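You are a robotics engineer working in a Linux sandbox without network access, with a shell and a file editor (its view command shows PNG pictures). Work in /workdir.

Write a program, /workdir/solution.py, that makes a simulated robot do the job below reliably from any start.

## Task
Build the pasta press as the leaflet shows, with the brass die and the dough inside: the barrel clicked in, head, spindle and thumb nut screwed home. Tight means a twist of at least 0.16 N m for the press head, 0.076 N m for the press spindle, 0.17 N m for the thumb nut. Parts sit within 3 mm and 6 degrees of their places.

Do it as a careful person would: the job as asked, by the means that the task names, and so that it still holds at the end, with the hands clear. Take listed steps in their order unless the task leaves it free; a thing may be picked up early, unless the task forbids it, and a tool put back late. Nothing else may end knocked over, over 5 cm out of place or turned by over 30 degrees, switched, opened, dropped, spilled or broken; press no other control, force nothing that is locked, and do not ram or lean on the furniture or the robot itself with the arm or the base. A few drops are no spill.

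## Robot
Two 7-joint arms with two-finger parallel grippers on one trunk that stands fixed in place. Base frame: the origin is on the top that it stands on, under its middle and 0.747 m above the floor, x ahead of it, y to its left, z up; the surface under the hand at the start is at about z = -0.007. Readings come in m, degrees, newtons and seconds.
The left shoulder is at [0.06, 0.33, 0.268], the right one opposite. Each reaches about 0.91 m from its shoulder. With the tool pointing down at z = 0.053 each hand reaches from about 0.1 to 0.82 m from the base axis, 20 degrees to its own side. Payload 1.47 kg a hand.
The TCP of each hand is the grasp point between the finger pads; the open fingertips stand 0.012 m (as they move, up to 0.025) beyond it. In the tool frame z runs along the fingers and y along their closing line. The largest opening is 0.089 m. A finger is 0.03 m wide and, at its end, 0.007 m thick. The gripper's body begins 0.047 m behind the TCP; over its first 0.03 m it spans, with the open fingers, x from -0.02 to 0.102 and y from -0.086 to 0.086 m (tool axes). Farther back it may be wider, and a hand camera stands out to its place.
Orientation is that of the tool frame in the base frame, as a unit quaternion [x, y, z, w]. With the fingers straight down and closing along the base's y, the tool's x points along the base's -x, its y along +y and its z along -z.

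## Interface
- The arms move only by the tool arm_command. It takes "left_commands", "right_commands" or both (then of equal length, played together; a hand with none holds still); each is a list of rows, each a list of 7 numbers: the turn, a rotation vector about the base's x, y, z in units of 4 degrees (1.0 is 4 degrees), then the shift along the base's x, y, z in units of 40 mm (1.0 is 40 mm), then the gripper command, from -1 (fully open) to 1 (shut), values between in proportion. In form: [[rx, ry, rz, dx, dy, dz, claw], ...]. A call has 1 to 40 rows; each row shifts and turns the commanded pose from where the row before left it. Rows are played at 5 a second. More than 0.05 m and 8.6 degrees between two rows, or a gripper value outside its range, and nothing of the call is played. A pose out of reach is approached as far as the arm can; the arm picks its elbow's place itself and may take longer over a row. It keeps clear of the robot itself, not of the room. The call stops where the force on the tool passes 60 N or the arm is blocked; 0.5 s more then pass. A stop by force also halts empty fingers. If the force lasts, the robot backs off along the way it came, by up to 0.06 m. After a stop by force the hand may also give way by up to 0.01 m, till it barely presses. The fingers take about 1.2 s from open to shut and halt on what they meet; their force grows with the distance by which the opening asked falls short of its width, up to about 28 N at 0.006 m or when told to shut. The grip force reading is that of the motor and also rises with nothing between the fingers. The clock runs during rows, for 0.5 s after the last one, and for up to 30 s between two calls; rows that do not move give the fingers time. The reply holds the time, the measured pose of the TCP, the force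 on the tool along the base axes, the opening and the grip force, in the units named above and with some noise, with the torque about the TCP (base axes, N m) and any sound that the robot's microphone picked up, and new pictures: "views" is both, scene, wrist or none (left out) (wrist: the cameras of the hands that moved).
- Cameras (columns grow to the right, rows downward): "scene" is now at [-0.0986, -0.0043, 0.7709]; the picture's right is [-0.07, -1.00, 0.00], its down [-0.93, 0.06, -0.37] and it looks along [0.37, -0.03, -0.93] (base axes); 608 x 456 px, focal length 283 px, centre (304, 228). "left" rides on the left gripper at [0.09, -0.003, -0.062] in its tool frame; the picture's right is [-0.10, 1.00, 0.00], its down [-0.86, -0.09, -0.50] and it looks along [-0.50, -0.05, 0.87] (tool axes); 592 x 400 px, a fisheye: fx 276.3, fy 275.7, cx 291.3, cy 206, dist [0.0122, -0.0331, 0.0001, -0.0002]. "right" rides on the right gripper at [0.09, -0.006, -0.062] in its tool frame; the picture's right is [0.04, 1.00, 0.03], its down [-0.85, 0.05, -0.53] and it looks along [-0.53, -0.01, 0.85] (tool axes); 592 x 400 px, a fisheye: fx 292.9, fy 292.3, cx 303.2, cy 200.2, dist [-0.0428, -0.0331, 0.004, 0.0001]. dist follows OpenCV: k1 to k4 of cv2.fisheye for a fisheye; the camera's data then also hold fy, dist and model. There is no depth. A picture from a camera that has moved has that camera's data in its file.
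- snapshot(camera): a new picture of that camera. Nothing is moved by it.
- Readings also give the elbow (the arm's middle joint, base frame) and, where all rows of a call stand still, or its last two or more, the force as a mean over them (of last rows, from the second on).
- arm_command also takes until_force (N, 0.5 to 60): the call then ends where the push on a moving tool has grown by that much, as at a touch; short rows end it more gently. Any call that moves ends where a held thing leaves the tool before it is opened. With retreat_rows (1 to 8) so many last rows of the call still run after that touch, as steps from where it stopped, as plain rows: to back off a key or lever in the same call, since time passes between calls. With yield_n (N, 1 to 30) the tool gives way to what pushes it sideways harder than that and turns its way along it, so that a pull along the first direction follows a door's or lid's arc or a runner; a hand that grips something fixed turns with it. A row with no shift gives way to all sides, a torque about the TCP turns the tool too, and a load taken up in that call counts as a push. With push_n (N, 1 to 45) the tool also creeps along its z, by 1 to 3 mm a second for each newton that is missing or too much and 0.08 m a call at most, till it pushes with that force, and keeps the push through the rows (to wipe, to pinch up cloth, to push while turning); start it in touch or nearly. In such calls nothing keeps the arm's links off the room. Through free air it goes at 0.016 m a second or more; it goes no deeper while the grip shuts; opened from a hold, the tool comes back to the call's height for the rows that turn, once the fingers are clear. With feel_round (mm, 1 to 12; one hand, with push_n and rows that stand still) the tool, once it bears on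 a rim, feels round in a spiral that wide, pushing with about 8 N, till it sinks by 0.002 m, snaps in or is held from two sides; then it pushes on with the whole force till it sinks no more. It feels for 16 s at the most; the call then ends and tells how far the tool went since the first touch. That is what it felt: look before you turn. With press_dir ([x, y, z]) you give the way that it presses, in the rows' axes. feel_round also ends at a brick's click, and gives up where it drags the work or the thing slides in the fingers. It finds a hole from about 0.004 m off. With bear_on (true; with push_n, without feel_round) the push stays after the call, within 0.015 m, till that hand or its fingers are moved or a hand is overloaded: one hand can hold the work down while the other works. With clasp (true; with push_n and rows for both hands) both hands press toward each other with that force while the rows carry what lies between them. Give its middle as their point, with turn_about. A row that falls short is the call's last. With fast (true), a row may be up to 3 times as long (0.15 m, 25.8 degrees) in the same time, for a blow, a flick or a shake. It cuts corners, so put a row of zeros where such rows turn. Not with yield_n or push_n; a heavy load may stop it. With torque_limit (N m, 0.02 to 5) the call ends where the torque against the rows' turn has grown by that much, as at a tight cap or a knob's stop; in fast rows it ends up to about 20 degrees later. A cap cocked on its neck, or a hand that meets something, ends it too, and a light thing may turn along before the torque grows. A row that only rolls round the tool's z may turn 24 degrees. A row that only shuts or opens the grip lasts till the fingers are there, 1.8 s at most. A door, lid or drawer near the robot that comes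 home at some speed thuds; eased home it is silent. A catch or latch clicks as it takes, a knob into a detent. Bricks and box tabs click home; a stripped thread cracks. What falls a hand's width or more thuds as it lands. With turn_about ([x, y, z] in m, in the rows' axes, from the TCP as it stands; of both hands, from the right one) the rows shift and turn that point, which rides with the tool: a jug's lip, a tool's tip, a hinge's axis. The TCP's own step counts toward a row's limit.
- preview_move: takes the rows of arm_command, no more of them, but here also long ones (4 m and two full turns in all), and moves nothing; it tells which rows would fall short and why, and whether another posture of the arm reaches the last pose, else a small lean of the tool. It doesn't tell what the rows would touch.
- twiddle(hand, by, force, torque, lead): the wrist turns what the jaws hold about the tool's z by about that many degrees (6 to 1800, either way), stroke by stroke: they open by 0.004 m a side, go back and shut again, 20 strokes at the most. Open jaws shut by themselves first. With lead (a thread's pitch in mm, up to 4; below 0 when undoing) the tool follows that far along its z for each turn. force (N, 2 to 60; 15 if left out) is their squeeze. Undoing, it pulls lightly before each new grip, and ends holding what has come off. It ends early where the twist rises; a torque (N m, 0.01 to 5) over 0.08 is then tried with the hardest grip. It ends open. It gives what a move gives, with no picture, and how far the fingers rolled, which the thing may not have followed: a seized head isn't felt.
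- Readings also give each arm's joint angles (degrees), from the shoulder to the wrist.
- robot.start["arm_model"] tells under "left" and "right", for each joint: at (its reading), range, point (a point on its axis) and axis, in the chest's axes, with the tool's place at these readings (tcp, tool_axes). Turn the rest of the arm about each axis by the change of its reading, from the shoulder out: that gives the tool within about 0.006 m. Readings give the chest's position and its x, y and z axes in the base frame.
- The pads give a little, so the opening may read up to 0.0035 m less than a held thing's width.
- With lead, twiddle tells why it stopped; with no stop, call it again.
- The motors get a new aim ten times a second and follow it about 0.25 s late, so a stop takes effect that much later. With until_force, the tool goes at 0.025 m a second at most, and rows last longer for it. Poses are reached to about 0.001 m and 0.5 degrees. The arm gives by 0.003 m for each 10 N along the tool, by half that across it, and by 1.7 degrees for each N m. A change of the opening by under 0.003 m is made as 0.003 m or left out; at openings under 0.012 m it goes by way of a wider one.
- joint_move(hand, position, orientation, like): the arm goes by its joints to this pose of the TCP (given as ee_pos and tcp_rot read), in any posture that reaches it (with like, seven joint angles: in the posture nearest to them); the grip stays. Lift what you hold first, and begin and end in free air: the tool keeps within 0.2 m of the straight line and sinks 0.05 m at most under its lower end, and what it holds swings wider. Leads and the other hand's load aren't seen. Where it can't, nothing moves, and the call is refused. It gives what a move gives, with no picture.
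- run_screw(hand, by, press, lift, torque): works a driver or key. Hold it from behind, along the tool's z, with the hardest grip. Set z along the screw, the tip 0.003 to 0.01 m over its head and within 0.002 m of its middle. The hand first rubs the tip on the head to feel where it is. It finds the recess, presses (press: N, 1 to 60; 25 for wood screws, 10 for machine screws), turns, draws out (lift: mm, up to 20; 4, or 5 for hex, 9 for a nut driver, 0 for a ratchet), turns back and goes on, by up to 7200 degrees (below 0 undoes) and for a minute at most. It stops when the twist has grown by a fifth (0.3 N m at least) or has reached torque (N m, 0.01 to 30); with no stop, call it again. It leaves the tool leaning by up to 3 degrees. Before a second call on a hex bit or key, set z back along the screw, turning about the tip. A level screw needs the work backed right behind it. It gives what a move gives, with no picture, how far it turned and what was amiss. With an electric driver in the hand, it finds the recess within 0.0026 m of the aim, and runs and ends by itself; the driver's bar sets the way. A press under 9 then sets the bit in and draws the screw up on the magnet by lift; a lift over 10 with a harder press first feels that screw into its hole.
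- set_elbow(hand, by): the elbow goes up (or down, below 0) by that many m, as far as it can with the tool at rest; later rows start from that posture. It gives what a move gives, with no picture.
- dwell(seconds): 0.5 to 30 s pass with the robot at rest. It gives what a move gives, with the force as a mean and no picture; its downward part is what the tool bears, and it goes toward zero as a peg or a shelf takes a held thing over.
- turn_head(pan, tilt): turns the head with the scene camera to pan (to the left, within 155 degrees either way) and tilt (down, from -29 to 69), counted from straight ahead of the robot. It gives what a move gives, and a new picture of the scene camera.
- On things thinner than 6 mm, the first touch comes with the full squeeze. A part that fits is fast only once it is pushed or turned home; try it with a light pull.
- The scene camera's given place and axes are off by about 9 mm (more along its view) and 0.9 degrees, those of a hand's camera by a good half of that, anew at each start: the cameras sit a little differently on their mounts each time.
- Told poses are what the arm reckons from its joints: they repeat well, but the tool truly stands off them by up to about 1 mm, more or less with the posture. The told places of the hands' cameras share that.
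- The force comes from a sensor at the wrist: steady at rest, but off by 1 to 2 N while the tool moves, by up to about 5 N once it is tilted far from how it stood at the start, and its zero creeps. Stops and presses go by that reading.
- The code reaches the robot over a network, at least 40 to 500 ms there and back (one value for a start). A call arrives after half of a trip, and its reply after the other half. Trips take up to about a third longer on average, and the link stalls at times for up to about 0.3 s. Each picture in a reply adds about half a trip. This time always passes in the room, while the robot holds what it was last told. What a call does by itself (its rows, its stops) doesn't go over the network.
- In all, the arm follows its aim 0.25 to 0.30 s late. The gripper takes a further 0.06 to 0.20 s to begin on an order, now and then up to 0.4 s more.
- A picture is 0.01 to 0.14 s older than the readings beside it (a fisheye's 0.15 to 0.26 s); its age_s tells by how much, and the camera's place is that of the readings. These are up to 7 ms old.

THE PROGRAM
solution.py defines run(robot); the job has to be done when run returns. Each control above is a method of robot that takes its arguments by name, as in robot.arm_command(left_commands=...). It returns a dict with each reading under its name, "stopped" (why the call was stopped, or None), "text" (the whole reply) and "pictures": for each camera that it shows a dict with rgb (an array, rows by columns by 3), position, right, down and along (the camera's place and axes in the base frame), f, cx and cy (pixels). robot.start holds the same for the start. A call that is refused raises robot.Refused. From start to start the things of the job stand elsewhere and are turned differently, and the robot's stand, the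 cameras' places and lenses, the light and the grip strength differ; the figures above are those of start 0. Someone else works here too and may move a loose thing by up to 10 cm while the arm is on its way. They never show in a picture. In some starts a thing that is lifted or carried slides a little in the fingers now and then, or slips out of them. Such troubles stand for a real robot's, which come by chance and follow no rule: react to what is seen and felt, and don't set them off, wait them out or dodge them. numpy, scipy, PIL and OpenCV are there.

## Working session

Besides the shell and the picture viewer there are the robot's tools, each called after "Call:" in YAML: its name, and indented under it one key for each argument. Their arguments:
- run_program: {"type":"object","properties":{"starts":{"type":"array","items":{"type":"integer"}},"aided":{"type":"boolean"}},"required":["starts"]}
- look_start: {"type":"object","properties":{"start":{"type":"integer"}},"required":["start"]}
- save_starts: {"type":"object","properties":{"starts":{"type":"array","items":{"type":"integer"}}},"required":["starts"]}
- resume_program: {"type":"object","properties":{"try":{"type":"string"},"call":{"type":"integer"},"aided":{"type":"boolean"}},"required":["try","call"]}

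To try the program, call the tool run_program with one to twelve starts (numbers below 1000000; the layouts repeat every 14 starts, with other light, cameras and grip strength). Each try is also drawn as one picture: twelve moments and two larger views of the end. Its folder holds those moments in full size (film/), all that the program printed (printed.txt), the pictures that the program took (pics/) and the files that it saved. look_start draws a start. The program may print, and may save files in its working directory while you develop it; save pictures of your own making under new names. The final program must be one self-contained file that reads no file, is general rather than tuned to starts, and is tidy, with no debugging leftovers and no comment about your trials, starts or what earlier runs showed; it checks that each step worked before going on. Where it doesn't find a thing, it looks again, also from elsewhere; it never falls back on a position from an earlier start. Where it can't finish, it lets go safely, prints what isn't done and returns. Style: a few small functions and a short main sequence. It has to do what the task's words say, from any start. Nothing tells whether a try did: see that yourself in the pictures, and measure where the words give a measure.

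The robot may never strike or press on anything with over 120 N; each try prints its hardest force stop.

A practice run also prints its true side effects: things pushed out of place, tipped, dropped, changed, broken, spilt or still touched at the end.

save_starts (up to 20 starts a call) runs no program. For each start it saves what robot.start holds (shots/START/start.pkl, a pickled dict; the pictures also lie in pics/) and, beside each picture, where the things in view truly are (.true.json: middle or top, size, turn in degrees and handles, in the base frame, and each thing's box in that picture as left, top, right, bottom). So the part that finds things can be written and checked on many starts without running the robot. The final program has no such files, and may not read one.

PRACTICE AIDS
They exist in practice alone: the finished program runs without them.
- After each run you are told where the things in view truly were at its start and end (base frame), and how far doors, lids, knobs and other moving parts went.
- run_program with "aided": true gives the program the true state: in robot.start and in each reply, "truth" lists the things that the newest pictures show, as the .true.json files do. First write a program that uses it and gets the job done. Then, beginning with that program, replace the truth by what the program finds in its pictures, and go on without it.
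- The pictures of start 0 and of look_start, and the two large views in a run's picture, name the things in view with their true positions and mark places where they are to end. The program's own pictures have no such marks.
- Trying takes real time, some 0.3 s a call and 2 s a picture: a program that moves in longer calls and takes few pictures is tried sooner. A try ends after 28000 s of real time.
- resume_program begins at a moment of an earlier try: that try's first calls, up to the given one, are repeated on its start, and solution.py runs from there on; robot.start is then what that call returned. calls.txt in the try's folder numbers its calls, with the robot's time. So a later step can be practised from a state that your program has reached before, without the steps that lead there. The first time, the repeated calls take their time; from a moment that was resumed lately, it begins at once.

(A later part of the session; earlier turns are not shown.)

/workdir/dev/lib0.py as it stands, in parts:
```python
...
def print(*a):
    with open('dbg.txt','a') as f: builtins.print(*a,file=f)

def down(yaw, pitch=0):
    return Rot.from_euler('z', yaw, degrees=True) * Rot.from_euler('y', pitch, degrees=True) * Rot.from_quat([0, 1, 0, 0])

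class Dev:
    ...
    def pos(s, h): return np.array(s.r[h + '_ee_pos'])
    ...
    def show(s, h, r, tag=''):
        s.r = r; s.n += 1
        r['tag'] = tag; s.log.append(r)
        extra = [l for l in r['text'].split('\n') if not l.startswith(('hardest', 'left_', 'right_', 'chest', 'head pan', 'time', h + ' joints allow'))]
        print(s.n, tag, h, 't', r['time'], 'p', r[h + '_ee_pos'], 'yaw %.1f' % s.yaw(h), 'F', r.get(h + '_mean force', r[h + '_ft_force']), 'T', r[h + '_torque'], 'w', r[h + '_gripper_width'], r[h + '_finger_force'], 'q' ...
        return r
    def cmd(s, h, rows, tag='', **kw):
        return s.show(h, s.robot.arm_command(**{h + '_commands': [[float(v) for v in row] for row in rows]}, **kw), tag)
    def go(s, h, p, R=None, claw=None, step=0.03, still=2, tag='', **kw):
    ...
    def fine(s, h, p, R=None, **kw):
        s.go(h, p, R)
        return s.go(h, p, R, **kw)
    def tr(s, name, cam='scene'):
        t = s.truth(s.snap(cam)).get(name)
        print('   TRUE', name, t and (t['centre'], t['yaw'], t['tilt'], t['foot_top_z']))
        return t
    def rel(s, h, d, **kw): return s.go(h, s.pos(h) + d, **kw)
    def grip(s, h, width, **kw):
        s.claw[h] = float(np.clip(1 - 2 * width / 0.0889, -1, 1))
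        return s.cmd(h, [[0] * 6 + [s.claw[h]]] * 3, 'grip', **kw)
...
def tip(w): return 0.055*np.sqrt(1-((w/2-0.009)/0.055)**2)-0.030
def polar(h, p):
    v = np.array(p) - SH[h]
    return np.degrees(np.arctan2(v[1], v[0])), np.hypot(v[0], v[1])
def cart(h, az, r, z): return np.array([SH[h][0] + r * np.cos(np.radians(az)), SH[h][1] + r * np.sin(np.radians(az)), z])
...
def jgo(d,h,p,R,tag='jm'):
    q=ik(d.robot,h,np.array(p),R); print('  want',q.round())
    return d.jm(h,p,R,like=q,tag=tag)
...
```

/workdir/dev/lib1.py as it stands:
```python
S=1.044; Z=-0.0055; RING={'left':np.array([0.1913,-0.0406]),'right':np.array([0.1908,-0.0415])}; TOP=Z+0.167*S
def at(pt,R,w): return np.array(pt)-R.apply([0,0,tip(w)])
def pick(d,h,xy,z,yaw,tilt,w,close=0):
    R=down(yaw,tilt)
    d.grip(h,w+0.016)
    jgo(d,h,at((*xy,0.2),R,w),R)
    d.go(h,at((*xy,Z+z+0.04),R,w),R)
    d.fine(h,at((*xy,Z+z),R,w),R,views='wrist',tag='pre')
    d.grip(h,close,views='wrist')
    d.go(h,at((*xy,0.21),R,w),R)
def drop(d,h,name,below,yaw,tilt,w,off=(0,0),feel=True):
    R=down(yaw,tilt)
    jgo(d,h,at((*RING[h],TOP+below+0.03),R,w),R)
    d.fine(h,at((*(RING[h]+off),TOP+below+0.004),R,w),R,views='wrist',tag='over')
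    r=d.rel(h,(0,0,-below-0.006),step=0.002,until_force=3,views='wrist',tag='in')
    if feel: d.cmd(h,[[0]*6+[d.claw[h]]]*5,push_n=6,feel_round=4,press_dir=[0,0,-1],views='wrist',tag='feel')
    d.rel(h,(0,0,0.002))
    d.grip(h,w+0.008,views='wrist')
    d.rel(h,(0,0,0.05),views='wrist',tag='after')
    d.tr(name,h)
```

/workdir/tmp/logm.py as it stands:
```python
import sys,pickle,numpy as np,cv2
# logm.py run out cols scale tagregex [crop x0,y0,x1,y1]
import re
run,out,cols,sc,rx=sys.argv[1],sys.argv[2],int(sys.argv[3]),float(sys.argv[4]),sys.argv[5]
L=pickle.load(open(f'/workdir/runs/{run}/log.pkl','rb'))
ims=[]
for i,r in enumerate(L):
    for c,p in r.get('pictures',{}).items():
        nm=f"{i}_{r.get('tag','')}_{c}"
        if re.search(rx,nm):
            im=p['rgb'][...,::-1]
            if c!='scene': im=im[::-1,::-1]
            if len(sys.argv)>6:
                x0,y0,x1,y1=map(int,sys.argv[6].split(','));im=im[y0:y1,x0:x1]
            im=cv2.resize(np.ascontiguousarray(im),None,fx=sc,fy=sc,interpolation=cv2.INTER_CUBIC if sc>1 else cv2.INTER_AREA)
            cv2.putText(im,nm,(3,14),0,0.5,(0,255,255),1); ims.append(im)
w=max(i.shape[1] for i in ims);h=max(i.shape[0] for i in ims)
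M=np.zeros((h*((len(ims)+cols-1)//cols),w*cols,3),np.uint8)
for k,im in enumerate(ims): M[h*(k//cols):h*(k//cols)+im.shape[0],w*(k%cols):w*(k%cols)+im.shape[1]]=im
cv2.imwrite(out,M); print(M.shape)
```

Call:
resume_program:
  try: "012_start8"
  call: 76
  aided: true

```text
start 8: the program ran to its end; ended at 256 s after 49 calls; force stops 3, the hardest at 233 N; side effects: fm crock was pushed out of place; pp barrel is still touched; picture: runs/013_start8/film.png
truly, at the start (base frame, m): brass die middle [0.032, 0.186, 0.003], turned -112.0 degrees; pasta dough middle [0.378, 0.098, 0.012], turned -89.0 degrees; press piston middle [0.1, 0.208, 0.005], turned -108.0 degrees; press crank middle [0.06, -0.117, 0.018], turned -70.0 degrees; press barrel middle [0.206, 0.084, 0.039], turned -74.0 degrees; press head middle [0.141, -0.179, 0.009], turned -108.0 degrees; press spindle middle [0.318, -0.166, 0.052], turned -109.0 degrees; thumb nut middle [0.229, -0.271, 0.002], turned -110.0 degrees; pasta press leaflet middle [0.513, 0.024, 0.127], turned -97.0 degrees; spindle block middle [0.318, -0.166, 0.011], turned -109.0 degrees; dowel middle [0.316, 0.392, 0.016], turned 173.0 degrees; dowel middle [0.271, 0.397, 0.016], turned 173.0 degrees; dowel middle [0.226, 0.402, 0.016], turned 173.0 degrees; dowel rest middle [0.247, 0.4, 0.005], turned -97.0 degrees; dowel middle [0.181, 0.407, 0.016], turned 173.0 degrees
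truly, at the end (base frame, m): press piston middle [0.191, -0.042, 0.145], turned -105.0 degrees; press crank middle [0.06, -0.117, 0.018], turned -70.0 degrees; press barrel middle [0.191, -0.042, 0.126], turned -99.0 degrees; press head middle [0.141, -0.179, 0.009], turned -108.0 degrees; press spindle middle [0.318, -0.166, 0.052], turned -109.0 degrees; thumb nut middle [0.229, -0.271, 0.002], turned -110.0 degrees; spindle block middle [0.318, -0.166, 0.011], turned -109.0 degrees; steel die middle [0.097, 0.1, 0.003], turned -77.0 degrees; pasta press leaflet middle [0.513, 0.024, 0.127], turned -97.0 degrees; dowel middle [0.316, 0.392, 0.016], turned 173.0 degrees; dowel middle [0.271, 0.397, 0.016], turned 173.0 degrees; dowel middle [0.226, 0.402, 0.016], turned 173.0 degrees; dowel rest middle [0.247, 0.4, 0.005], turned -97.0 degrees; rack knob middle [0.2, 0.561, 0.014], turned -97.0 degrees
```

```bash
cd /workdir && cat > tmp/dbg.sh <<'E'
grep -v want /workdir/runs/$1*/dbg.txt | grep -v '^[0-9]*  \(left\|right\)' | sed 's/; the commanded pose[^"'"'"']*//; s/ q [-0-9 ]*/ /; s/stopped in row//' | cut -c1-${2:-330}
E
sh tmp/dbg.sh 013; python3 tmp/logm.py 013_start8 tmp/a.png 6 1 'over|in|feel|after|pre|push|up' 150,20,450,320; tail -1 runs/013_start8/calls.txt
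```

```text
1 grip left t 163.9 p [0.1939, -0.0459, 0.2462] yaw 112.4 F [-0.49, 0.18, 0.18] T [-0.05, -0.06, -0.02] w 0.0 18.2 
4 touch left t 168.8 p [0.1906, -0.0405, 0.2042] yaw 110.0 F [-0.5, 0.1, 0.2] T [-0.02, -0.08, 0.0] w 0.0 18.8 [" 5 (left hand): the force on the tool changed by as much as was asked's line, as far along as the tool got"]
5 p left t 170.8 p [0.191, -0.0408, 0.2038] yaw 110.0 F [-1.42, 2.36, 6.39] T [0.11, -0.05, 0.0] w 0.0 21.8 
6 p left t 172.8 p [0.1909, -0.0413, 0.203] yaw 109.8 F [-1.78, 2.12, 9.27] T [0.11, -0.03, 0.01] w 0.0 22.4 
7 p left t 174.8 p [0.191, -0.0414, 0.1996] yaw 109.8 F [-1.82, 2.39, 9.4] T [0.14, -0.03, 0.0] w 0.0 21.8 
8 p left t 176.7 p [0.191, -0.0414, 0.1968] yaw 109.8 F [-1.99, 2.18, 9.11] T [0.14, -0.07, 0.0] w 0.0 22.0 
9 p left t 178.7 p [0.1911, -0.0413, 0.1937] yaw 109.8 F [-1.47, 2.36, 9.57] T [0.13, 0.02, -0.01] w 0.0 21.7 
10 p left t 180.7 p [0.191, -0.0415, 0.1903] yaw 109.8 F [-1.61, 2.87, 9.15] T [-0.01, -0.04, 0.0] w 0.0 21.8 
11 p left t 182.6 p [0.1908, -0.0414, 0.187] yaw 109.8 F [-1.48, 2.33, 9.45] T [0.07, -0.03, 0.0] w 0.0 21.5 
   TRUE press piston ([0.191, -0.042, 0.153], -103.0, 1, [0.142, 0.163])
12 p left t 184.8 p [0.1912, -0.0413, 0.1836] yaw 109.8 F [-1.75, 2.56, 9.22] T [0.13, -0.03, 0.0] w 0.0 22.4 
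   TRUE press piston ([0.191, -0.042, 0.149], -103.0, 1, [0.138, 0.16])
13 p left t 187.2 p [0.1908, -0.0415, 0.181] yaw 109.8 F [-1.6, 3.39, 9.63] T [0.08, 0.03, 0.0] w 0.0 22.3 
   TRUE press piston ([0.191, -0.042, 0.147], -103.0, 1, [0.136, 0.157])
14 p left t 189.5 p [0.1909, -0.0415, 0.1786] yaw 109.8 F [-1.89, 3.84, 11.08] T [0.12, 0.0, 0.01] w 0.0 22.3 
   TRUE press piston ([0.191, -0.042, 0.144], -103.0, 0, [0.134, 0.155])
15 p left t 191.7 p [0.191, -0.0418, 0.1768] yaw 109.8 F [-2.19, 4.63, 13.49] T [0.16, 0.02, 0.01] w 0.0 21.7 
   TRUE press piston ([0.191, -0.042, 0.142], -103.0, 0, [0.132, 0.153])
16 p left t 194.0 p [0.1909, -0.0416, 0.1749] yaw 109.8 F [-2.96, 6.71, 17.68] T [0.25, 0.03, 0.0] w 0.0 21.8 
   TRUE press piston ([0.191, -0.042, 0.141], -103.0, 0, [0.13, 0.151])
17 p left t 196.3 p [0.1911, -0.0416, 0.174] yaw 109.8 F [-3.72, 8.83, 21.83] T [0.32, 0.06, 0.0] w 0.0 21.9 
   TRUE press piston ([0.191, -0.042, 0.14], -103.0, 0, [0.129, 0.15])
18 p left t 198.5 p [0.1908, -0.0418, 0.1721] yaw 109.8 F [-4.49, 10.44, 25.09] T [0.4, 0.07, -0.01] w 0.0 22.2 
   TRUE press piston ([0.191, -0.042, 0.138], -103.0, 0, [0.127, 0.148])
19 grip left t 202.3 p [0.1913, -0.0415, 0.1766] yaw 110.0 F [-0.56, 2.01, 4.53] T [0.01, -0.05, 0.03] w 0.0199 0.1 
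20 after left t 204.0 p [0.1909, -0.04, 0.2296] yaw 110.0 F [-0.3, 0.05, 0.16] T [0.02, -0.02, 0.0] w 0.0199 0.1 
   TRUE press piston ([0.191, -0.042, 0.144], -103.0, 1, [0.134, 0.155])
21 jm left t 207.0 p [0.3403, 0.3303, 0.3497] yaw -180.0 F [-0.3, -0.3, 0.3] T [0.04, -0.05, -0.01] w 0.0199 0.1 
22 grip right t 208.8 p [0.3498, -0.4998, 0.3496] yaw -0.0 F [0.06, 0.06, -0.2] T [0.02, 0.01, 0.01] w 0.07 0.0 
23 jm right t 212.7 p [0.1429, -0.176, 0.2215] yaw -118.1 F [0.2, 0.4, 0.0] T [-0.03, 0.03, 0.01] w 0.07 0.1 
26 pre right t 218.2 p [0.1468, -0.1128, 0.1087] yaw -118.7 F [-2.8, -0.6, -0.8] T [0.14, -0.2, -0.05] w 0.07 0.0 ['heard: pop', 'stops so far: 3, the hardest at 233 N', ' 3 (right hand): the force on the tool passed its limit at 233 N (the readings are from after the stop)']
27 grip right t 220.7 p [0.1398, -0.1288, 0.0922] yaw -117.3 F [0.1, 1.42, 4.65] T [0.19, -0.34, 0.14] w 0.0 22.9 ['stops so far: 3, the hardest at 233 N']
29 jm right t 224.8 p [0.193, -0.0377, 0.2303] yaw -118.2 F [0.1, -0.2, -0.3] T [0.03, 0.01, 0.01] w 0.0 22.4 ['stops so far: 3, the hardest at 233 N']
31 over right t 227.6 p [0.1922, -0.0386, 0.2025] yaw -118.2 F [0.13, -0.03, -0.02] T [0.04, 0.02, 0.01] w 0.0 22.8 ['stops so far: 3, the hardest at 233 N']
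32 in right t 230.8 p [0.1925, -0.0378, 0.183] yaw -118.2 F [0.21, 0.2, 0.95] T [0.05, 0.02, 0.01] w 0.0 22.1 ['stops so far: 3, the hardest at 233 N']
   TRUE press head ([0.141, -0.179, 0.009], -108.0, 0, [-0.006, 0.024])
33 feel right t 248.6 p [0.1913, -0.0376, 0.1812] yaw -118.3 F [1.28, -0.4, 5.82] T [0.08, -0.06, 0.01] w 0.0 22.7 ['the right tool went since the first touch: [-0.0014, 0.0, -0.0014]', 'stops so far: 3, the hardest at 233 N']
   TRUE press head ([0.141, -0.179, 0.009], -108.0, 0, [-0.006, 0.024])
34 grip right t 252.4 p [0.1913, -0.0367, 0.1828] yaw -118.3 F [-2.25, -1.44, 2.08] T [-0.03, -0.03, 0.0] w 0.0672 0.8 ['stops so far: 3, the hardest at 233 N']
   TRUE press head ([0.141, -0.179, 0.009], -108.0, 0, [-0.006, 0.024])
36 up right t 255.8 p [0.1902, -0.0427, 0.182] yaw -118.3 F [0.66, 0.8, 2.58] T [0.0, -0.03, 0.03] w 0.0675 0.9 ['stops so far: 3, the hardest at 233 N']
(600, 1800, 3)
125 255.8 s arm_command
```

View /workdir/tmp/a.png

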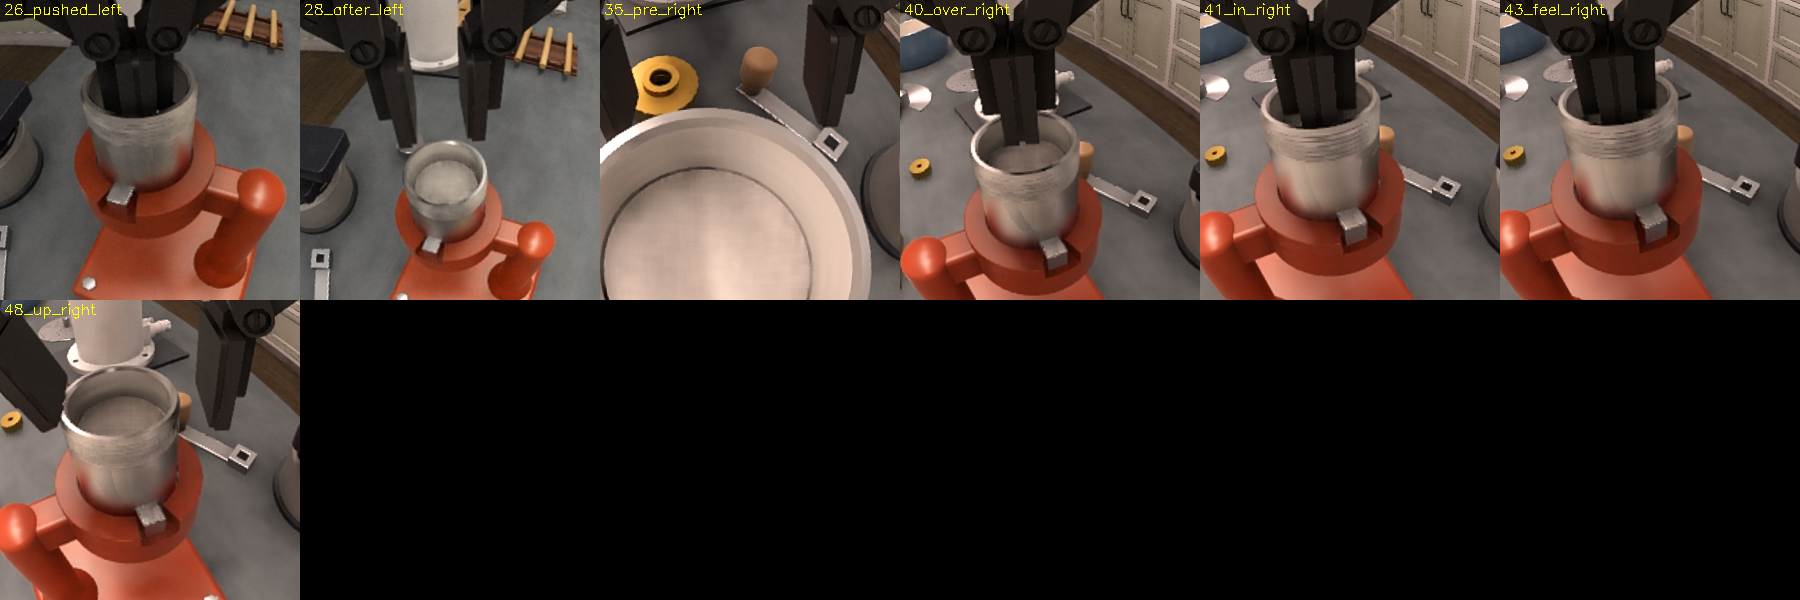

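```bash
cd /workdir
python3 - <<'E'
s=open('/workdir/dev/lib1.py').read()
s=s.replace("d.go(h,at((*xy,Z+z+0.04),R,w),R)\n","r=d.go(h,at((*xy,Z+z+0.02),R,w),R,until_force=6); assert not r['stopped']\n")
open('/workdir/dev/lib1.py','w').write(s)
E
cat > dev/e8.py <<'E'
def main(d):
    h = 'left'
    d.grip(h,0)
    d.fine(h,(*RING[h],0.181+0.025+0.004),down(110))
    for i in range(2): d.go(h,(*RING[h],TOP-0.011+tip(0)),step=0.002,until_force=30,tag='p')
    d.rel(h,(0,0,0.07),views='wrist',tag='after')
    d.tr('press piston',h)
    jgo(d,'left',cart('left',0,0.28,0.35),down(180))
    h='right'
    az,r=polar(h,(0.141,-0.179,0))
    pick(d,h,(0.141,-0.179),0.008,2,14,0.054)
    R=down(2,14)
    jgo(d,h,at((*RING[h],TOP+0.04),R,.054),R)
    d.fine(h,at((*RING[h],TOP+0.012),R,.054),R,views='wrist',tag='over')
    d.rel(h,(0,0,-0.02),step=0.002,until_force=3,views='wrist',tag='in')
    d.tr('press head',h)
    d.cmd(h,[[0]*6+[1]]*5,push_n=6,feel_round=4,press_dir=[0,0,-1],views='wrist',tag='feel')
    d.tr('press head',h)
    d.grip(h,0.066)
    d.tr('press head',h)
    d.fine(h,(*RING[h],d.pos(h)[2]),down(az+180),views='wrist',tag='up')
    for i in range(3):
        d.show(h,d.robot.twiddle(hand=h,by=180,force=15,torque=0.2),'tw')
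        d.tr('press head',h)
E
cat dev/lib0.py dev/lib1.py dev/e8.py > solution.py
```

```text
(no output)
```

Call:
resume_program:
  try: "012_start8"
  call: 76
  aided: true

```text
start 8: the program ran to its end; ended at 262 s after 32 calls; force stops 0; side effects: fm crock was pushed out of place; the hand isn't clear of pp head; picture: runs/014_start8/film.png
truly, at the start (base frame, m): brass die middle [0.032, 0.186, 0.003], turned -112.0 degrees; pasta dough middle [0.378, 0.098, 0.012], turned -89.0 degrees; press piston middle [0.1, 0.208, 0.005], turned -108.0 degrees; press crank middle [0.06, -0.117, 0.018], turned -70.0 degrees; press barrel middle [0.206, 0.084, 0.039], turned -74.0 degrees; press head middle [0.141, -0.179, 0.009], turned -108.0 degrees; press spindle middle [0.318, -0.166, 0.052], turned -109.0 degrees; thumb nut middle [0.229, -0.271, 0.002], turned -110.0 degrees; pasta press leaflet middle [0.513, 0.024, 0.127], turned -97.0 degrees; spindle block middle [0.318, -0.166, 0.011], turned -109.0 degrees; dowel middle [0.316, 0.392, 0.016], turned 173.0 degrees; dowel middle [0.271, 0.397, 0.016], turned 173.0 degrees; dowel middle [0.226, 0.402, 0.016], turned 173.0 degrees; dowel rest middle [0.247, 0.4, 0.005], turned -97.0 degrees; dowel middle [0.181, 0.407, 0.016], turned 173.0 degrees
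truly, at the end (base frame, m): press piston middle [0.191, -0.042, 0.148], turned -103.0 degrees; press crank middle [0.06, -0.117, 0.018], turned -70.0 degrees; press barrel middle [0.191, -0.042, 0.125], turned -97.0 degrees; press head middle [0.191, -0.042, 0.173], turned 71.0 degrees; press spindle middle [0.318, -0.166, 0.052], turned -109.0 degrees; thumb nut middle [0.229, -0.271, 0.002], turned -110.0 degrees; steel die middle [0.097, 0.1, 0.003], turned -77.0 degrees; spindle block middle [0.318, -0.166, 0.011], turned -109.0 degrees; pasta press leaflet middle [0.513, 0.024, 0.127], turned -97.0 degrees; dowel middle [0.316, 0.392, 0.016], turned 173.0 degrees; dowel middle [0.271, 0.397, 0.016], turned 173.0 degrees; dowel middle [0.226, 0.402, 0.016], turned 173.0 degrees; dowel rest middle [0.247, 0.4, 0.005], turned -97.0 degrees; dowel middle [0.181, 0.407, 0.016], turned 173.0 degrees; rack knob middle [0.2, 0.561, 0.014], turned -97.0 degrees
```

```bash
cd /workdir && sh tmp/dbg.sh 014 420; python3 tmp/logm.py 014_start8 tmp/a.png 6 1 'right' 150,20,450,320; tail -1 runs/014_start8/calls.txt
```

```text
1 grip left t 164.0 p [0.1939, -0.0459, 0.2462] yaw 112.4 F [-0.49, 0.18, 0.18] T [-0.05, -0.05, -0.01] w 0.0 18.2 
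4 p left t 171.0 p [0.1906, -0.0415, 0.1868] yaw 109.8 F [-1.67, 2.87, 9.18] T [0.02, -0.04, 0.0] w 0.0 22.1 
5 p left t 172.8 p [0.191, -0.0413, 0.1827] yaw 109.7 F [-3.43, 1.52, 10.03] T [0.04, -0.01, -0.01] w 0.0 22.2 
6 after left t 174.6 p [0.1916, -0.0392, 0.2469] yaw 110.0 F [-0.16, -0.14, 0.46] T [0.04, 0.0, -0.01] w 0.0 19.1 
   TRUE press piston ([0.191, -0.042, 0.148], -103.0, 1, [0.138, 0.159])
7 jm left t 177.6 p [0.3397, 0.3308, 0.35] yaw 179.9 F [-0.4, -0.3, 0.3] T [0.04, -0.06, 0.0] w 0.0 18.8 
8 grip right t 179.3 p [0.3498, -0.4998, 0.3496] yaw -0.0 F [0.05, 0.04, -0.28] T [0.02, 0.03, 0.02] w 0.07 0.1 
9 jm right t 181.4 p [0.1465, -0.1782, 0.2211] yaw 2.0 F [0.2, 0.1, -0.1] T [0.01, 0.02, 0.02] w 0.07 0.0 
12 pre right t 192.5 p [0.1467, -0.1781, 0.0233] yaw 2.1 F [-0.03, 0.3, -0.08] T [-0.02, -0.01, 0.02] w 0.07 0.1 
13 grip right t 194.6 p [0.1464, -0.1789, 0.0241] yaw 2.1 F [0.32, -0.19, 0.13] T [0.06, 0.03, 0.02] w 0.056 27.3 
15 jm right t 198.9 p [0.1961, -0.041, 0.2301] yaw 2.2 F [-0.3, 0.2, -2.7] T [-0.01, -0.05, 0.02] w 0.056 28.2 
17 over right t 201.6 p [0.1965, -0.0415, 0.2022] yaw 2.2 F [0.02, 0.23, -2.72] T [0.0, -0.04, 0.02] w 0.056 27.4 
18 in right t 203.9 p [0.1961, -0.0415, 0.1914] yaw 2.2 F [0.6, 0.3, -3.1] T [0.01, 0.0, 0.01] w 0.056 27.6 [" 7 (right hand): the force on the tool changed by as much as was asked's line, as far along as the tool got"]
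   TRUE press head ([0.191, -0.042, 0.176], -108.0, 0, [0.162, 0.191])
19 feel right t 208.8 p [0.1961, -0.0415, 0.1914] yaw 2.2 F [-0.13, 0.2, 3.44] T [0.01, 0.03, 0.02] w 0.056 27.0 ['the right tool went since the first touch: [0.0, 0.0, 0.0]', ' 5 (right hand): it sank and bears again, or is held from two sides']
   TRUE press head ([0.191, -0.042, 0.176], -109.0, 0, [0.162, 0.191])
20 grip right t 211.1 p [0.1961, -0.0415, 0.1913] yaw 2.2 F [0.22, -0.08, -0.65] T [0.02, 0.01, 0.01] w 0.0655 0.1 
   TRUE press head ([0.191, -0.042, 0.176], -109.0, 0, [0.162, 0.191])
22 up right t 217.5 p [0.1916, -0.0421, 0.1921] yaw -118.2 F [0.19, 0.11, -0.18] T [0.0, 0.03, 0.01] w 0.0655 0.1 
23 tw right t 226.3 p [0.1912, -0.0416, 0.1921] yaw 61.5 F [0.3, -0.08, -0.42] T [0.03, 0.0, 0.01] w 0.0708 0.1 ['fingers rolled: 180.0', 'strokes: 2']
   TRUE press head ([0.191, -0.042, 0.175], 71.0, 0, [0.161, 0.19])
24 tw right t 243.5 p [0.1907, -0.042, 0.1921] yaw 61.8 F [0.2, -0.02, -0.73] T [0.05, 0.04, 0.01] w 0.0708 0.1 ['fingers rolled: 180.0', 'strokes: 2']
   TRUE press head ([0.191, -0.042, 0.174], -109.0, 0, [0.16, 0.189])
25 tw right t 261.1 p [0.1911, -0.0411, 0.192] yaw 61.8 F [-0.08, -0.16, -0.71] T [0.03, -0.03, 0.01] w 0.0708 0.1 ['fingers rolled: 180.0', 'strokes: 2']
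   TRUE press head ([0.191, -0.042, 0.173], 71.0, 0, [0.159, 0.188])
(600, 1800, 3)
108 261.3 s snapshot
```

View /workdir/tmp/a.png

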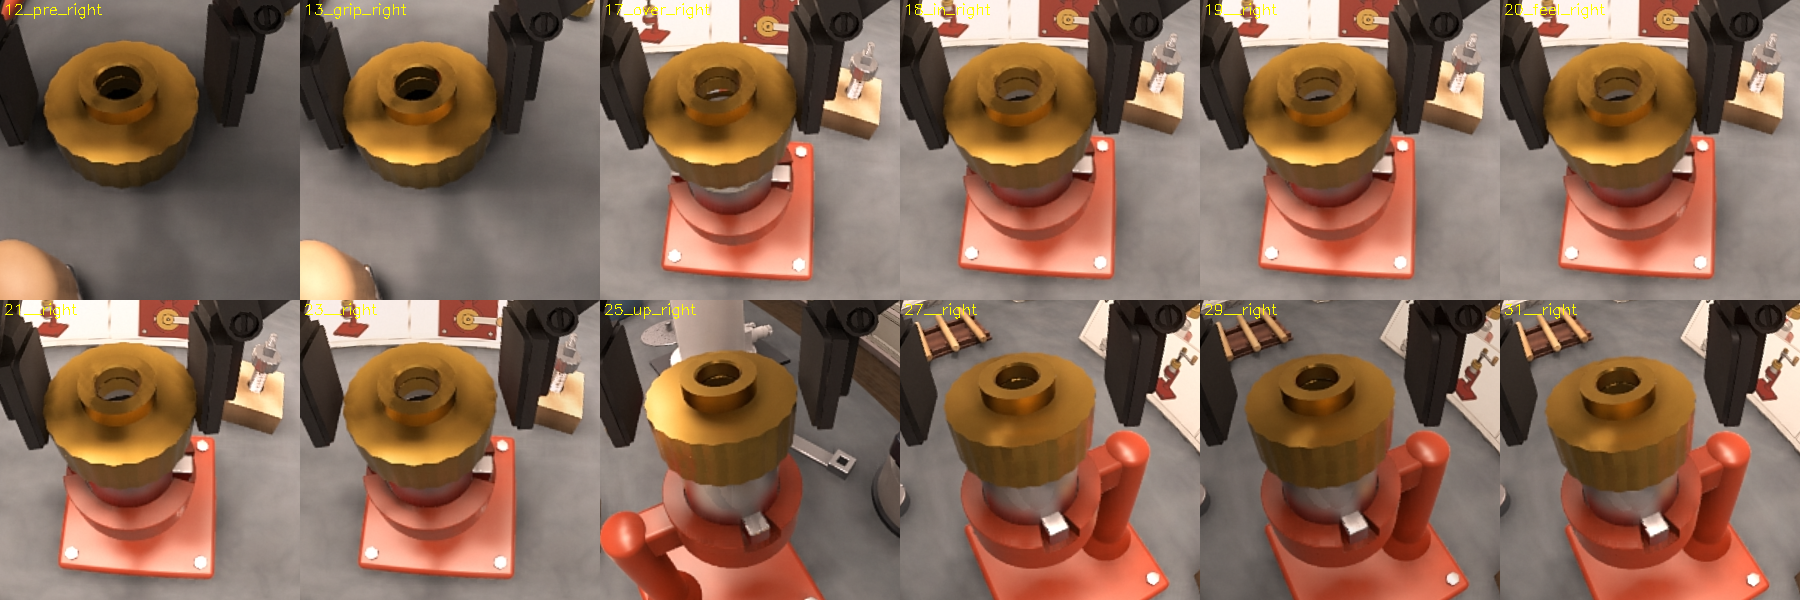

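```bash
cd /workdir
cat > dev/e9.py <<'E'
def main(d):
    h='right'
    for i in range(3):
        r=d.show(h,d.robot.twiddle(hand=h,by=1800,force=15,torque=0.3,lead=2),'tw')
        d.tr('press head',h)
        if r['stopped']: break
    print([k for k in r])
    d.rel(h,(0,0,0.08))
    d.grip(h,0.043)
    xy=(0.318,-0.166); w=0.027; R=down(0)
    jgo(d,h,at((*xy,0.22),R,w),R)
    d.go(h,at((*xy,0.11),R,w),R,until_force=6)
    d.fine(h,at((*xy,Z+0.063*S),R,w),R,views='wrist',tag='pre')
    d.grip(h,0,views='wrist')
    d.rel(h,(0,0,0.04),step=0.005,tag='lift')
    d.go(h,at((*xy,0.27),R,w),R)
    R=down(-118)
    jgo(d,h,at((*RING[h],0.27),R,w),R)
    d.fine(h,at((*RING[h],TOP+0.075*S),R,w),R,views='wrist',tag='over')
    d.tr('press spindle',h)
    d.rel(h,(0,0,-0.02),step=0.002,until_force=3,views='wrist',tag='in')
    d.tr('press spindle',h)
    d.cmd(h,[[0]*6+[1]]*5,push_n=6,feel_round=4,press_dir=[0,0,-1],views='wrist',tag='feel')
    d.tr('press spindle',h)
    for i in range(2):
        r=d.show(h,d.robot.twiddle(hand=h,by=360,force=15,torque=0.12,lead=3),'tw')
        d.tr('press spindle',h)
E
cat dev/lib0.py dev/lib1.py dev/e9.py > solution.py
```

```text
(no output)
```

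Call:
resume_program:
  try: "014_start8"
  call: 107
  aided: true

```text
start 8: the program ran to its end; ended at 392 s after 23 calls; force stops 0; side effects: pp spindle on the floor; fm crock was pushed out of place; picture: runs/015_start8/film.png
truly, at the start (base frame, m): brass die middle [0.032, 0.186, 0.003], turned -112.0 degrees; pasta dough middle [0.378, 0.098, 0.012], turned -89.0 degrees; press piston middle [0.1, 0.208, 0.005], turned -108.0 degrees; press crank middle [0.06, -0.117, 0.018], turned -70.0 degrees; press barrel middle [0.206, 0.084, 0.039], turned -74.0 degrees; press head middle [0.141, -0.179, 0.009], turned -108.0 degrees; press spindle middle [0.318, -0.166, 0.052], turned -109.0 degrees; thumb nut middle [0.229, -0.271, 0.002], turned -110.0 degrees; pasta press leaflet middle [0.513, 0.024, 0.127], turned -97.0 degrees; spindle block middle [0.318, -0.166, 0.011], turned -109.0 degrees; dowel middle [0.316, 0.392, 0.016], turned 173.0 degrees; dowel middle [0.271, 0.397, 0.016], turned 173.0 degrees; dowel middle [0.226, 0.402, 0.016], turned 173.0 degrees; dowel rest middle [0.247, 0.4, 0.005], turned -97.0 degrees; dowel middle [0.181, 0.407, 0.016], turned 173.0 degrees
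truly, at the end (base frame, m): press piston middle [0.191, -0.042, 0.148], turned -103.0 degrees; press crank middle [0.06, -0.117, 0.018], turned -70.0 degrees; press barrel middle [0.191, -0.042, 0.125], turned -97.0 degrees; press head middle [0.191, -0.042, 0.169], turned 72.0 degrees; press spindle middle [0.004, -0.138, -0.733], turned -62.0 degrees; thumb nut middle [0.229, -0.271, 0.002], turned -110.0 degrees; spindle block middle [0.318, -0.166, 0.011], turned -109.0 degrees; steel die middle [0.097, 0.1, 0.003], turned -77.0 degrees; dowel middle [0.316, 0.392, 0.016], turned 173.0 degrees; dowel middle [0.271, 0.397, 0.016], turned 173.0 degrees; dowel middle [0.226, 0.402, 0.016], turned 173.0 degrees; pasta press leaflet middle [0.513, 0.024, 0.127], turned -97.0 degrees; dowel rest middle [0.247, 0.4, 0.005], turned -97.0 degrees; dowel middle [0.181, 0.407, 0.016], turned 173.0 degrees; rack knob middle [0.2, 0.561, 0.014], turned -97.0 degrees
```

```bash
cd /workdir && ls runs | tail -1; sh tmp/dbg.sh 015 520; python3 tmp/logm.py 015_start8 tmp/a.png 6 1 'right' 150,20,450,320; tail -1 runs/015_start8/calls.txt
```

```text
015_start8
1 tw right t 319.8 p [0.1908, -0.0413, 0.1876] yaw 101.4 F [0.04, 0.02, -0.18] T [0.02, 0.0, 0.02] w 0.0703 0.0 ['fingers rolled: 717.0', 'strokes: 6', 'stopped: the twist at the wrist rose to the torque asked for']
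   TRUE press head ([0.191, -0.042, 0.169], 72.0, 0, [0.154, 0.184])
['stopped', 'text', 'time', 'left_ee_pos', 'left_tcp_rot', 'left_ft_force', 'left_mean force', 'left_torque', 'left_gripper_width', 'left_finger_force', 'left_joint angles', 'left_elbow', 'right_ee_pos', 'right_tcp_rot', 'right_ft_force', 'right_mean force', 'right_torque', 'right_gripper_width', 'right_finger_force', 'right_joint angles', 'right_elbow', 'chest position', 'chest axes', 'head pan, tilt', 'hardest press of base, trunk or arm so far', 'fingers rolled', 'strokes', 'truth', 'pictures', 'tag']
3 grip right t 323.9 p [0.1904, -0.0416, 0.2683] yaw 101.4 F [-0.14, -0.06, -0.23] T [0.02, -0.02, 0.02] w 0.0431 0.1 
4 jm right t 330.0 p [0.3181, -0.1656, 0.2448] yaw -0.2 F [0.0, 0.0, -0.2] T [0.0, 0.0, 0.02] w 0.0431 0.2 
7 pre right t 338.6 p [0.319, -0.1657, 0.085] yaw -0.3 F [-0.09, -0.07, -0.18] T [0.02, -0.02, 0.02] w 0.0431 0.0 
8 grip right t 340.6 p [0.319, -0.1658, 0.085] yaw -0.3 F [-0.07, -0.27, -0.05] T [-0.03, -0.05, 0.02] w 0.0269 28.1 
9 lift right t 343.5 p [0.3184, -0.1659, 0.1248] yaw -0.3 F [-0.21, 0.07, -1.81] T [-0.02, -0.03, 0.01] w 0.0269 27.8 
11 jm right t 349.7 p [0.191, -0.0411, 0.2949] yaw -118.2 F [0.0, -0.2, -2.0] T [0.05, 0.0, 0.02] w 0.0263 28.1 
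13 over right t 352.5 p [0.1915, -0.0409, 0.2722] yaw -118.0 F [-0.03, -0.12, -1.9] T [0.03, 0.0, 0.01] w 0.0263 28.1 
   TRUE press spindle ([0.191, -0.04, 0.239], 133.0, 1, [0.188, 0.291])
14 in right t 354.7 p [0.1916, -0.0407, 0.2671] yaw -118.2 F [0.0, 0.1, -0.3] T [0.0, -0.01, 0.02] w 0.0263 27.9 [" 5 (right hand): the force on the tool changed by as much as was asked's line, as far along as the tool got"]
   TRUE press spindle ([0.191, -0.043, 0.235], 138.0, 11, [0.181, 0.288])
15 feel right t 366.3 p [0.1895, -0.0455, 0.2587] yaw -118.0 F [0.32, 0.27, 3.78] T [-0.05, 0.07, 0.02] w 0.026 28.0 ['the right tool went since the first touch: [-0.0018, -0.005, -0.0083]', ' 5 (right hand): it sank and bears again, or is held from two sides']
   TRUE press spindle ([0.188, -0.049, 0.227], 138.0, 17, [0.173, 0.281])
16 tw right t 388.6 p [0.1915, -0.0437, 0.2538] yaw -148.4 F [-0.21, 0.04, -0.16] T [0.02, -0.03, 0.02] w 0.0 23.1 ['heard: thud, thud, thud, thud', 'fingers rolled: 210.0', 'strokes: 2', 'stopped: the grip shut on nothing']
   TRUE press spindle ([0.004, -0.138, -0.733], -62.0, 84, [-0.757, -0.709])
17 tw right t 391.2 p [0.1915, -0.0437, 0.2538] yaw -148.4 F [-0.24, 0.05, -0.13] T [0.01, -0.03, 0.03] w 0.0 22.1 ['fingers rolled: 0.0', 'strokes: 0', 'stopped: the jaws are shut, and hold nothing']
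   TRUE press spindle ([0.004, -0.138, -0.733], -62.0, 84, [-0.757, -0.709])
(600, 1800, 3)
130 391.4 s snapshot
```

View /workdir/tmp/a.png

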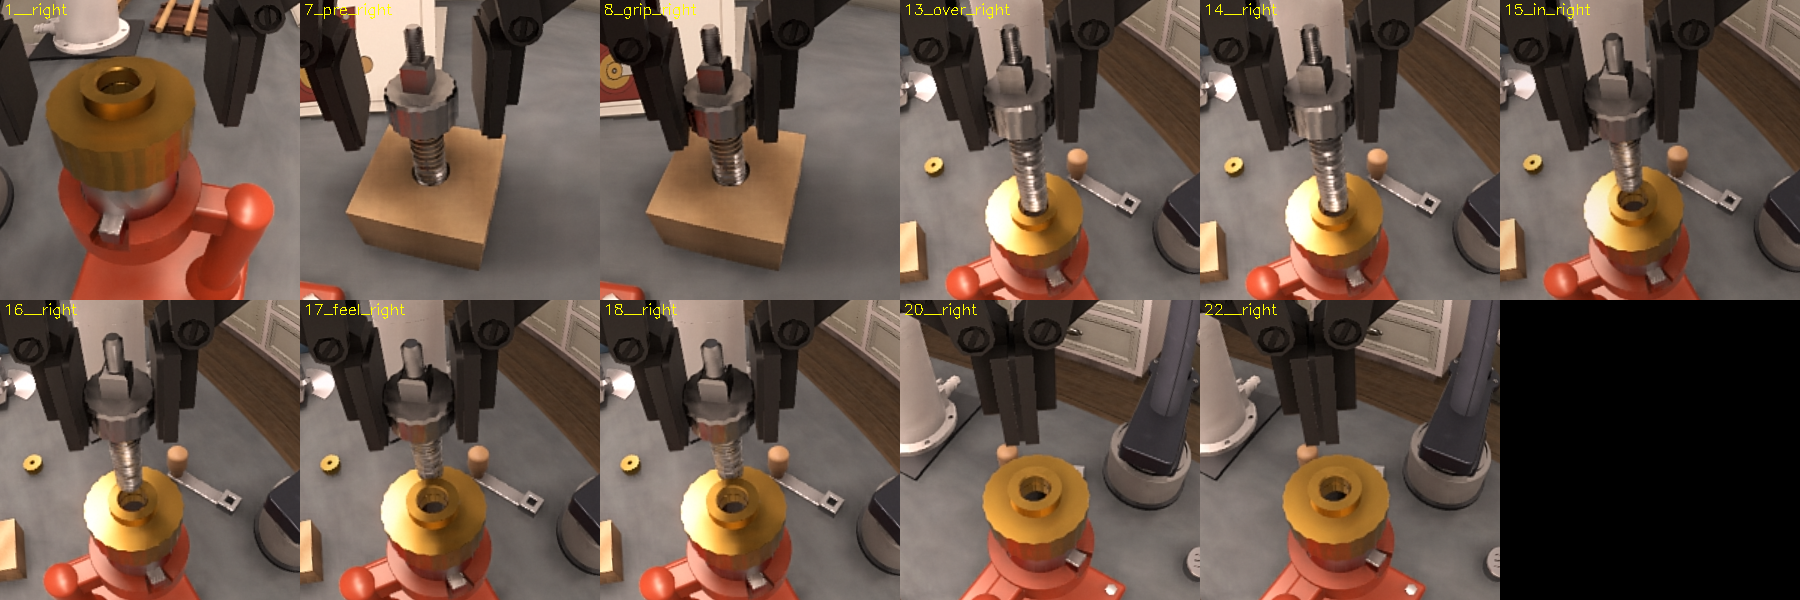

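```bash
cd /workdir && tail -12 runs/015_start8/calls.txt | tr '\n' ';'; cat > dev/e10.py <<'E'
def main(d):
    h='right'
    for i in range(9):
        d.rel(h,(0,0,-0.001),tag='s')
        d.tr('press spindle',h)
        if d.r[h+'_ft_force'][2]>8: break
E
cat dev/lib0.py dev/lib1.py dev/e10.py > solution.py
```

```text
119 349.7 s joint_move;120 351.1 s arm_command;121 352.5 s arm_command;122 352.8 s snapshot;123 354.7 s arm_command;124 355.0 s snapshot;125 366.3 s arm_command;126 366.7 s snapshot;127 388.6 s twiddle;128 388.8 s snapshot;129 391.2 s twiddle;130 391.4 s snapshot;
```

Call:
resume_program:
  try: "015_start8"
  call: 121
  aided: true

```text
start 8: the program ran to its end; ended at 368 s after 18 calls; force stops 0; side effects: fm crock was pushed out of place; pp spindle is still touched; picture: runs/016_start8/film.png
truly, at the start (base frame, m): brass die middle [0.032, 0.186, 0.003], turned -112.0 degrees; pasta dough middle [0.378, 0.098, 0.012], turned -89.0 degrees; press piston middle [0.1, 0.208, 0.005], turned -108.0 degrees; press crank middle [0.06, -0.117, 0.018], turned -70.0 degrees; press barrel middle [0.206, 0.084, 0.039], turned -74.0 degrees; press head middle [0.141, -0.179, 0.009], turned -108.0 degrees; press spindle middle [0.318, -0.166, 0.052], turned -109.0 degrees; thumb nut middle [0.229, -0.271, 0.002], turned -110.0 degrees; pasta press leaflet middle [0.513, 0.024, 0.127], turned -97.0 degrees; spindle block middle [0.318, -0.166, 0.011], turned -109.0 degrees; dowel middle [0.316, 0.392, 0.016], turned 173.0 degrees; dowel middle [0.271, 0.397, 0.016], turned 173.0 degrees; dowel middle [0.226, 0.402, 0.016], turned 173.0 degrees; dowel rest middle [0.247, 0.4, 0.005], turned -97.0 degrees; dowel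 middle [0.181, 0.407, 0.016], turned 173.0 degrees
truly, at the end (base frame, m): press piston middle [0.191, -0.042, 0.148], turned -103.0 degrees; press crank middle [0.06, -0.117, 0.018], turned -70.0 degrees; press barrel middle [0.191, -0.042, 0.125], turned -97.0 degrees; press head middle [0.191, -0.042, 0.169], turned 72.0 degrees; press spindle middle [0.19, -0.043, 0.235], turned 139.0 degrees; thumb nut middle [0.229, -0.271, 0.002], turned -110.0 degrees; spindle block middle [0.318, -0.166, 0.011], turned -109.0 degrees; steel die middle [0.097, 0.1, 0.003], turned -77.0 degrees; dowel middle [0.316, 0.392, 0.016], turned 173.0 degrees; dowel middle [0.271, 0.397, 0.016], turned 173.0 degrees; dowel middle [0.226, 0.402, 0.016], turned 173.0 degrees; dowel rest middle [0.247, 0.4, 0.005], turned -97.0 degrees; pasta press leaflet middle [0.513, 0.024, 0.127], turned -97.0 degrees; dowel middle [0.181, 0.407, 0.016], turned 173.0 degrees; rack knob middle [0.2, 0.561, 0.014], turned -97.0 degrees
```

```bash
cd /workdir && sh tmp/dbg.sh 016 520
```

```text
1 s right t 353.9 p [0.1913, -0.0409, 0.2718] yaw -118.0 F [-0.09, -0.12, -1.95] T [0.03, -0.01, 0.01] w 0.0263 27.8 
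   TRUE press spindle ([0.191, -0.04, 0.239], 133.0, 1, [0.187, 0.29])
2 s right t 355.6 p [0.1915, -0.0409, 0.2704] yaw -118.0 F [-0.2, -0.31, -1.75] T [0.04, -0.02, 0.02] w 0.0263 27.8 
   TRUE press spindle ([0.19, -0.043, 0.238], 139.0, 12, [0.184, 0.292])
3 s right t 357.4 p [0.1913, -0.0409, 0.2693] yaw -118.0 F [-0.09, -0.18, -1.73] T [0.03, 0.01, 0.02] w 0.0263 27.9 
   TRUE press spindle ([0.19, -0.043, 0.237], 139.0, 13, [0.183, 0.29])
4 s right t 359.1 p [0.1914, -0.0411, 0.2683] yaw -118.0 F [-0.11, -0.21, -1.78] T [0.04, -0.03, 0.02] w 0.0263 28.6 
   TRUE press spindle ([0.19, -0.043, 0.236], 139.0, 13, [0.182, 0.289])
5 s right t 360.7 p [0.1912, -0.0411, 0.2673] yaw -118.0 F [0.05, -0.21, -1.7] T [0.03, 0.0, 0.02] w 0.0263 27.7 
   TRUE press spindle ([0.19, -0.043, 0.235], 139.0, 13, [0.181, 0.288])
6 s right t 362.4 p [0.1912, -0.0411, 0.2671] yaw -118.0 F [0.1, -0.08, -1.14] T [0.05, 0.0, 0.02] w 0.0263 28.1 
   TRUE press spindle ([0.19, -0.043, 0.235], 139.0, 12, [0.181, 0.288])
7 s right t 364.1 p [0.1913, -0.0409, 0.2671] yaw -118.0 F [-0.04, -0.34, 2.02] T [-0.01, 0.02, 0.02] w 0.0263 28.0 
   TRUE press spindle ([0.19, -0.043, 0.235], 139.0, 13, [0.181, 0.288])
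8 s right t 365.8 p [0.1913, -0.0408, 0.267] yaw -118.0 F [-0.27, -0.87, 4.22] T [-0.07, 0.05, 0.02] w 0.0263 28.1 
   TRUE press spindle ([0.19, -0.043, 0.235], 139.0, 13, [0.181, 0.288])
9 s right t 367.5 p [0.1914, -0.041, 0.267] yaw -118.0 F [-0.72, -0.03, 5.8] T [-0.02, 0.06, 0.01] w 0.0263 27.7 
   TRUE press spindle ([0.19, -0.043, 0.235], 139.0, 12, [0.181, 0.288])
```

```bash
cd /workdir
cat > dev/e10.py <<'E'
def main(d):
    h='right'; w=0.027
    d.rel(h,(0,0,0.012))
    for p in (12.5,):
        R=down(-118,p)
        d.fine(h,at((*RING[h],TOP+0.075*S),R,w),R,views='wrist',tag='over')
        t=d.tr('press spindle',h)
    d.rel(h,(*(RING[h]-t['centre'][:2]),0))
    d.rel(h,(0,0,-0.02),step=0.002,until_force=3,views='wrist',tag='in')
    t=d.tr('press spindle',h)
    if t['foot_top_z'][0]>0.182:
        d.cmd(h,[[0]*6+[1]]*5,push_n=4,feel_round=3,press_dir=[0,0,-1],views='wrist',tag='feel')
        t=d.tr('press spindle',h)
    d.grip(h,0.032)
    d.tr('press spindle',h)
    d.fine(h,(*RING[h],d.pos(h)[2]),down(-118),views='wrist',tag='up')
    for by in (360,360,1800,1800):
        r=d.show(h,d.robot.twiddle(hand=h,by=by,force=15,torque=0.12,lead=3),'tw')
        d.tr('press spindle',h); d.tr('press piston',h)
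        if 'stopped' in r['text']: break
E
cat dev/lib0.py dev/lib1.py dev/e10.py > solution.py
```

```text
(no output)
```

Call:
resume_program:
  try: "016_start8"
  call: 126
  aided: true

```text
start 8: the program ran to its end; ended at 494 s after 22 calls; force stops 0; side effects: fm crock was pushed out of place; the hand isn't clear of pp spindle; picture: runs/017_start8/film.png
truly, at the start (base frame, m): brass die middle [0.032, 0.186, 0.003], turned -112.0 degrees; pasta dough middle [0.378, 0.098, 0.012], turned -89.0 degrees; press piston middle [0.1, 0.208, 0.005], turned -108.0 degrees; press crank middle [0.06, -0.117, 0.018], turned -70.0 degrees; press barrel middle [0.206, 0.084, 0.039], turned -74.0 degrees; press head middle [0.141, -0.179, 0.009], turned -108.0 degrees; press spindle middle [0.318, -0.166, 0.052], turned -109.0 degrees; thumb nut middle [0.229, -0.271, 0.002], turned -110.0 degrees; pasta press leaflet middle [0.513, 0.024, 0.127], turned -97.0 degrees; spindle block middle [0.318, -0.166, 0.011], turned -109.0 degrees; dowel middle [0.316, 0.392, 0.016], turned 173.0 degrees; dowel middle [0.271, 0.397, 0.016], turned 173.0 degrees; dowel middle [0.226, 0.402, 0.016], turned 173.0 degrees; dowel rest middle [0.247, 0.4, 0.005], turned -97.0 degrees; dowel middle [0.181, 0.407, 0.016], turned 173.0 degrees
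truly, at the end (base frame, m): press crank middle [0.06, -0.117, 0.018], turned -70.0 degrees; press barrel middle [0.191, -0.042, 0.125], turned -97.0 degrees; press head middle [0.191, -0.042, 0.169], turned 72.0 degrees; press spindle middle [0.191, -0.042, 0.21], turned 72.0 degrees; thumb nut middle [0.229, -0.271, 0.002], turned -110.0 degrees; spindle block middle [0.318, -0.166, 0.011], turned -109.0 degrees; steel die middle [0.097, 0.1, 0.003], turned -77.0 degrees; dowel middle [0.316, 0.392, 0.016], turned 173.0 degrees; dowel middle [0.271, 0.397, 0.016], turned 173.0 degrees; dowel middle [0.226, 0.402, 0.016], turned 173.0 degrees; pasta press leaflet middle [0.513, 0.024, 0.127], turned -97.0 degrees; dowel rest middle [0.247, 0.4, 0.005], turned -97.0 degrees; dowel middle [0.181, 0.407, 0.016], turned 173.0 degrees; rack knob middle [0.2, 0.561, 0.014], turned -97.0 degrees
```

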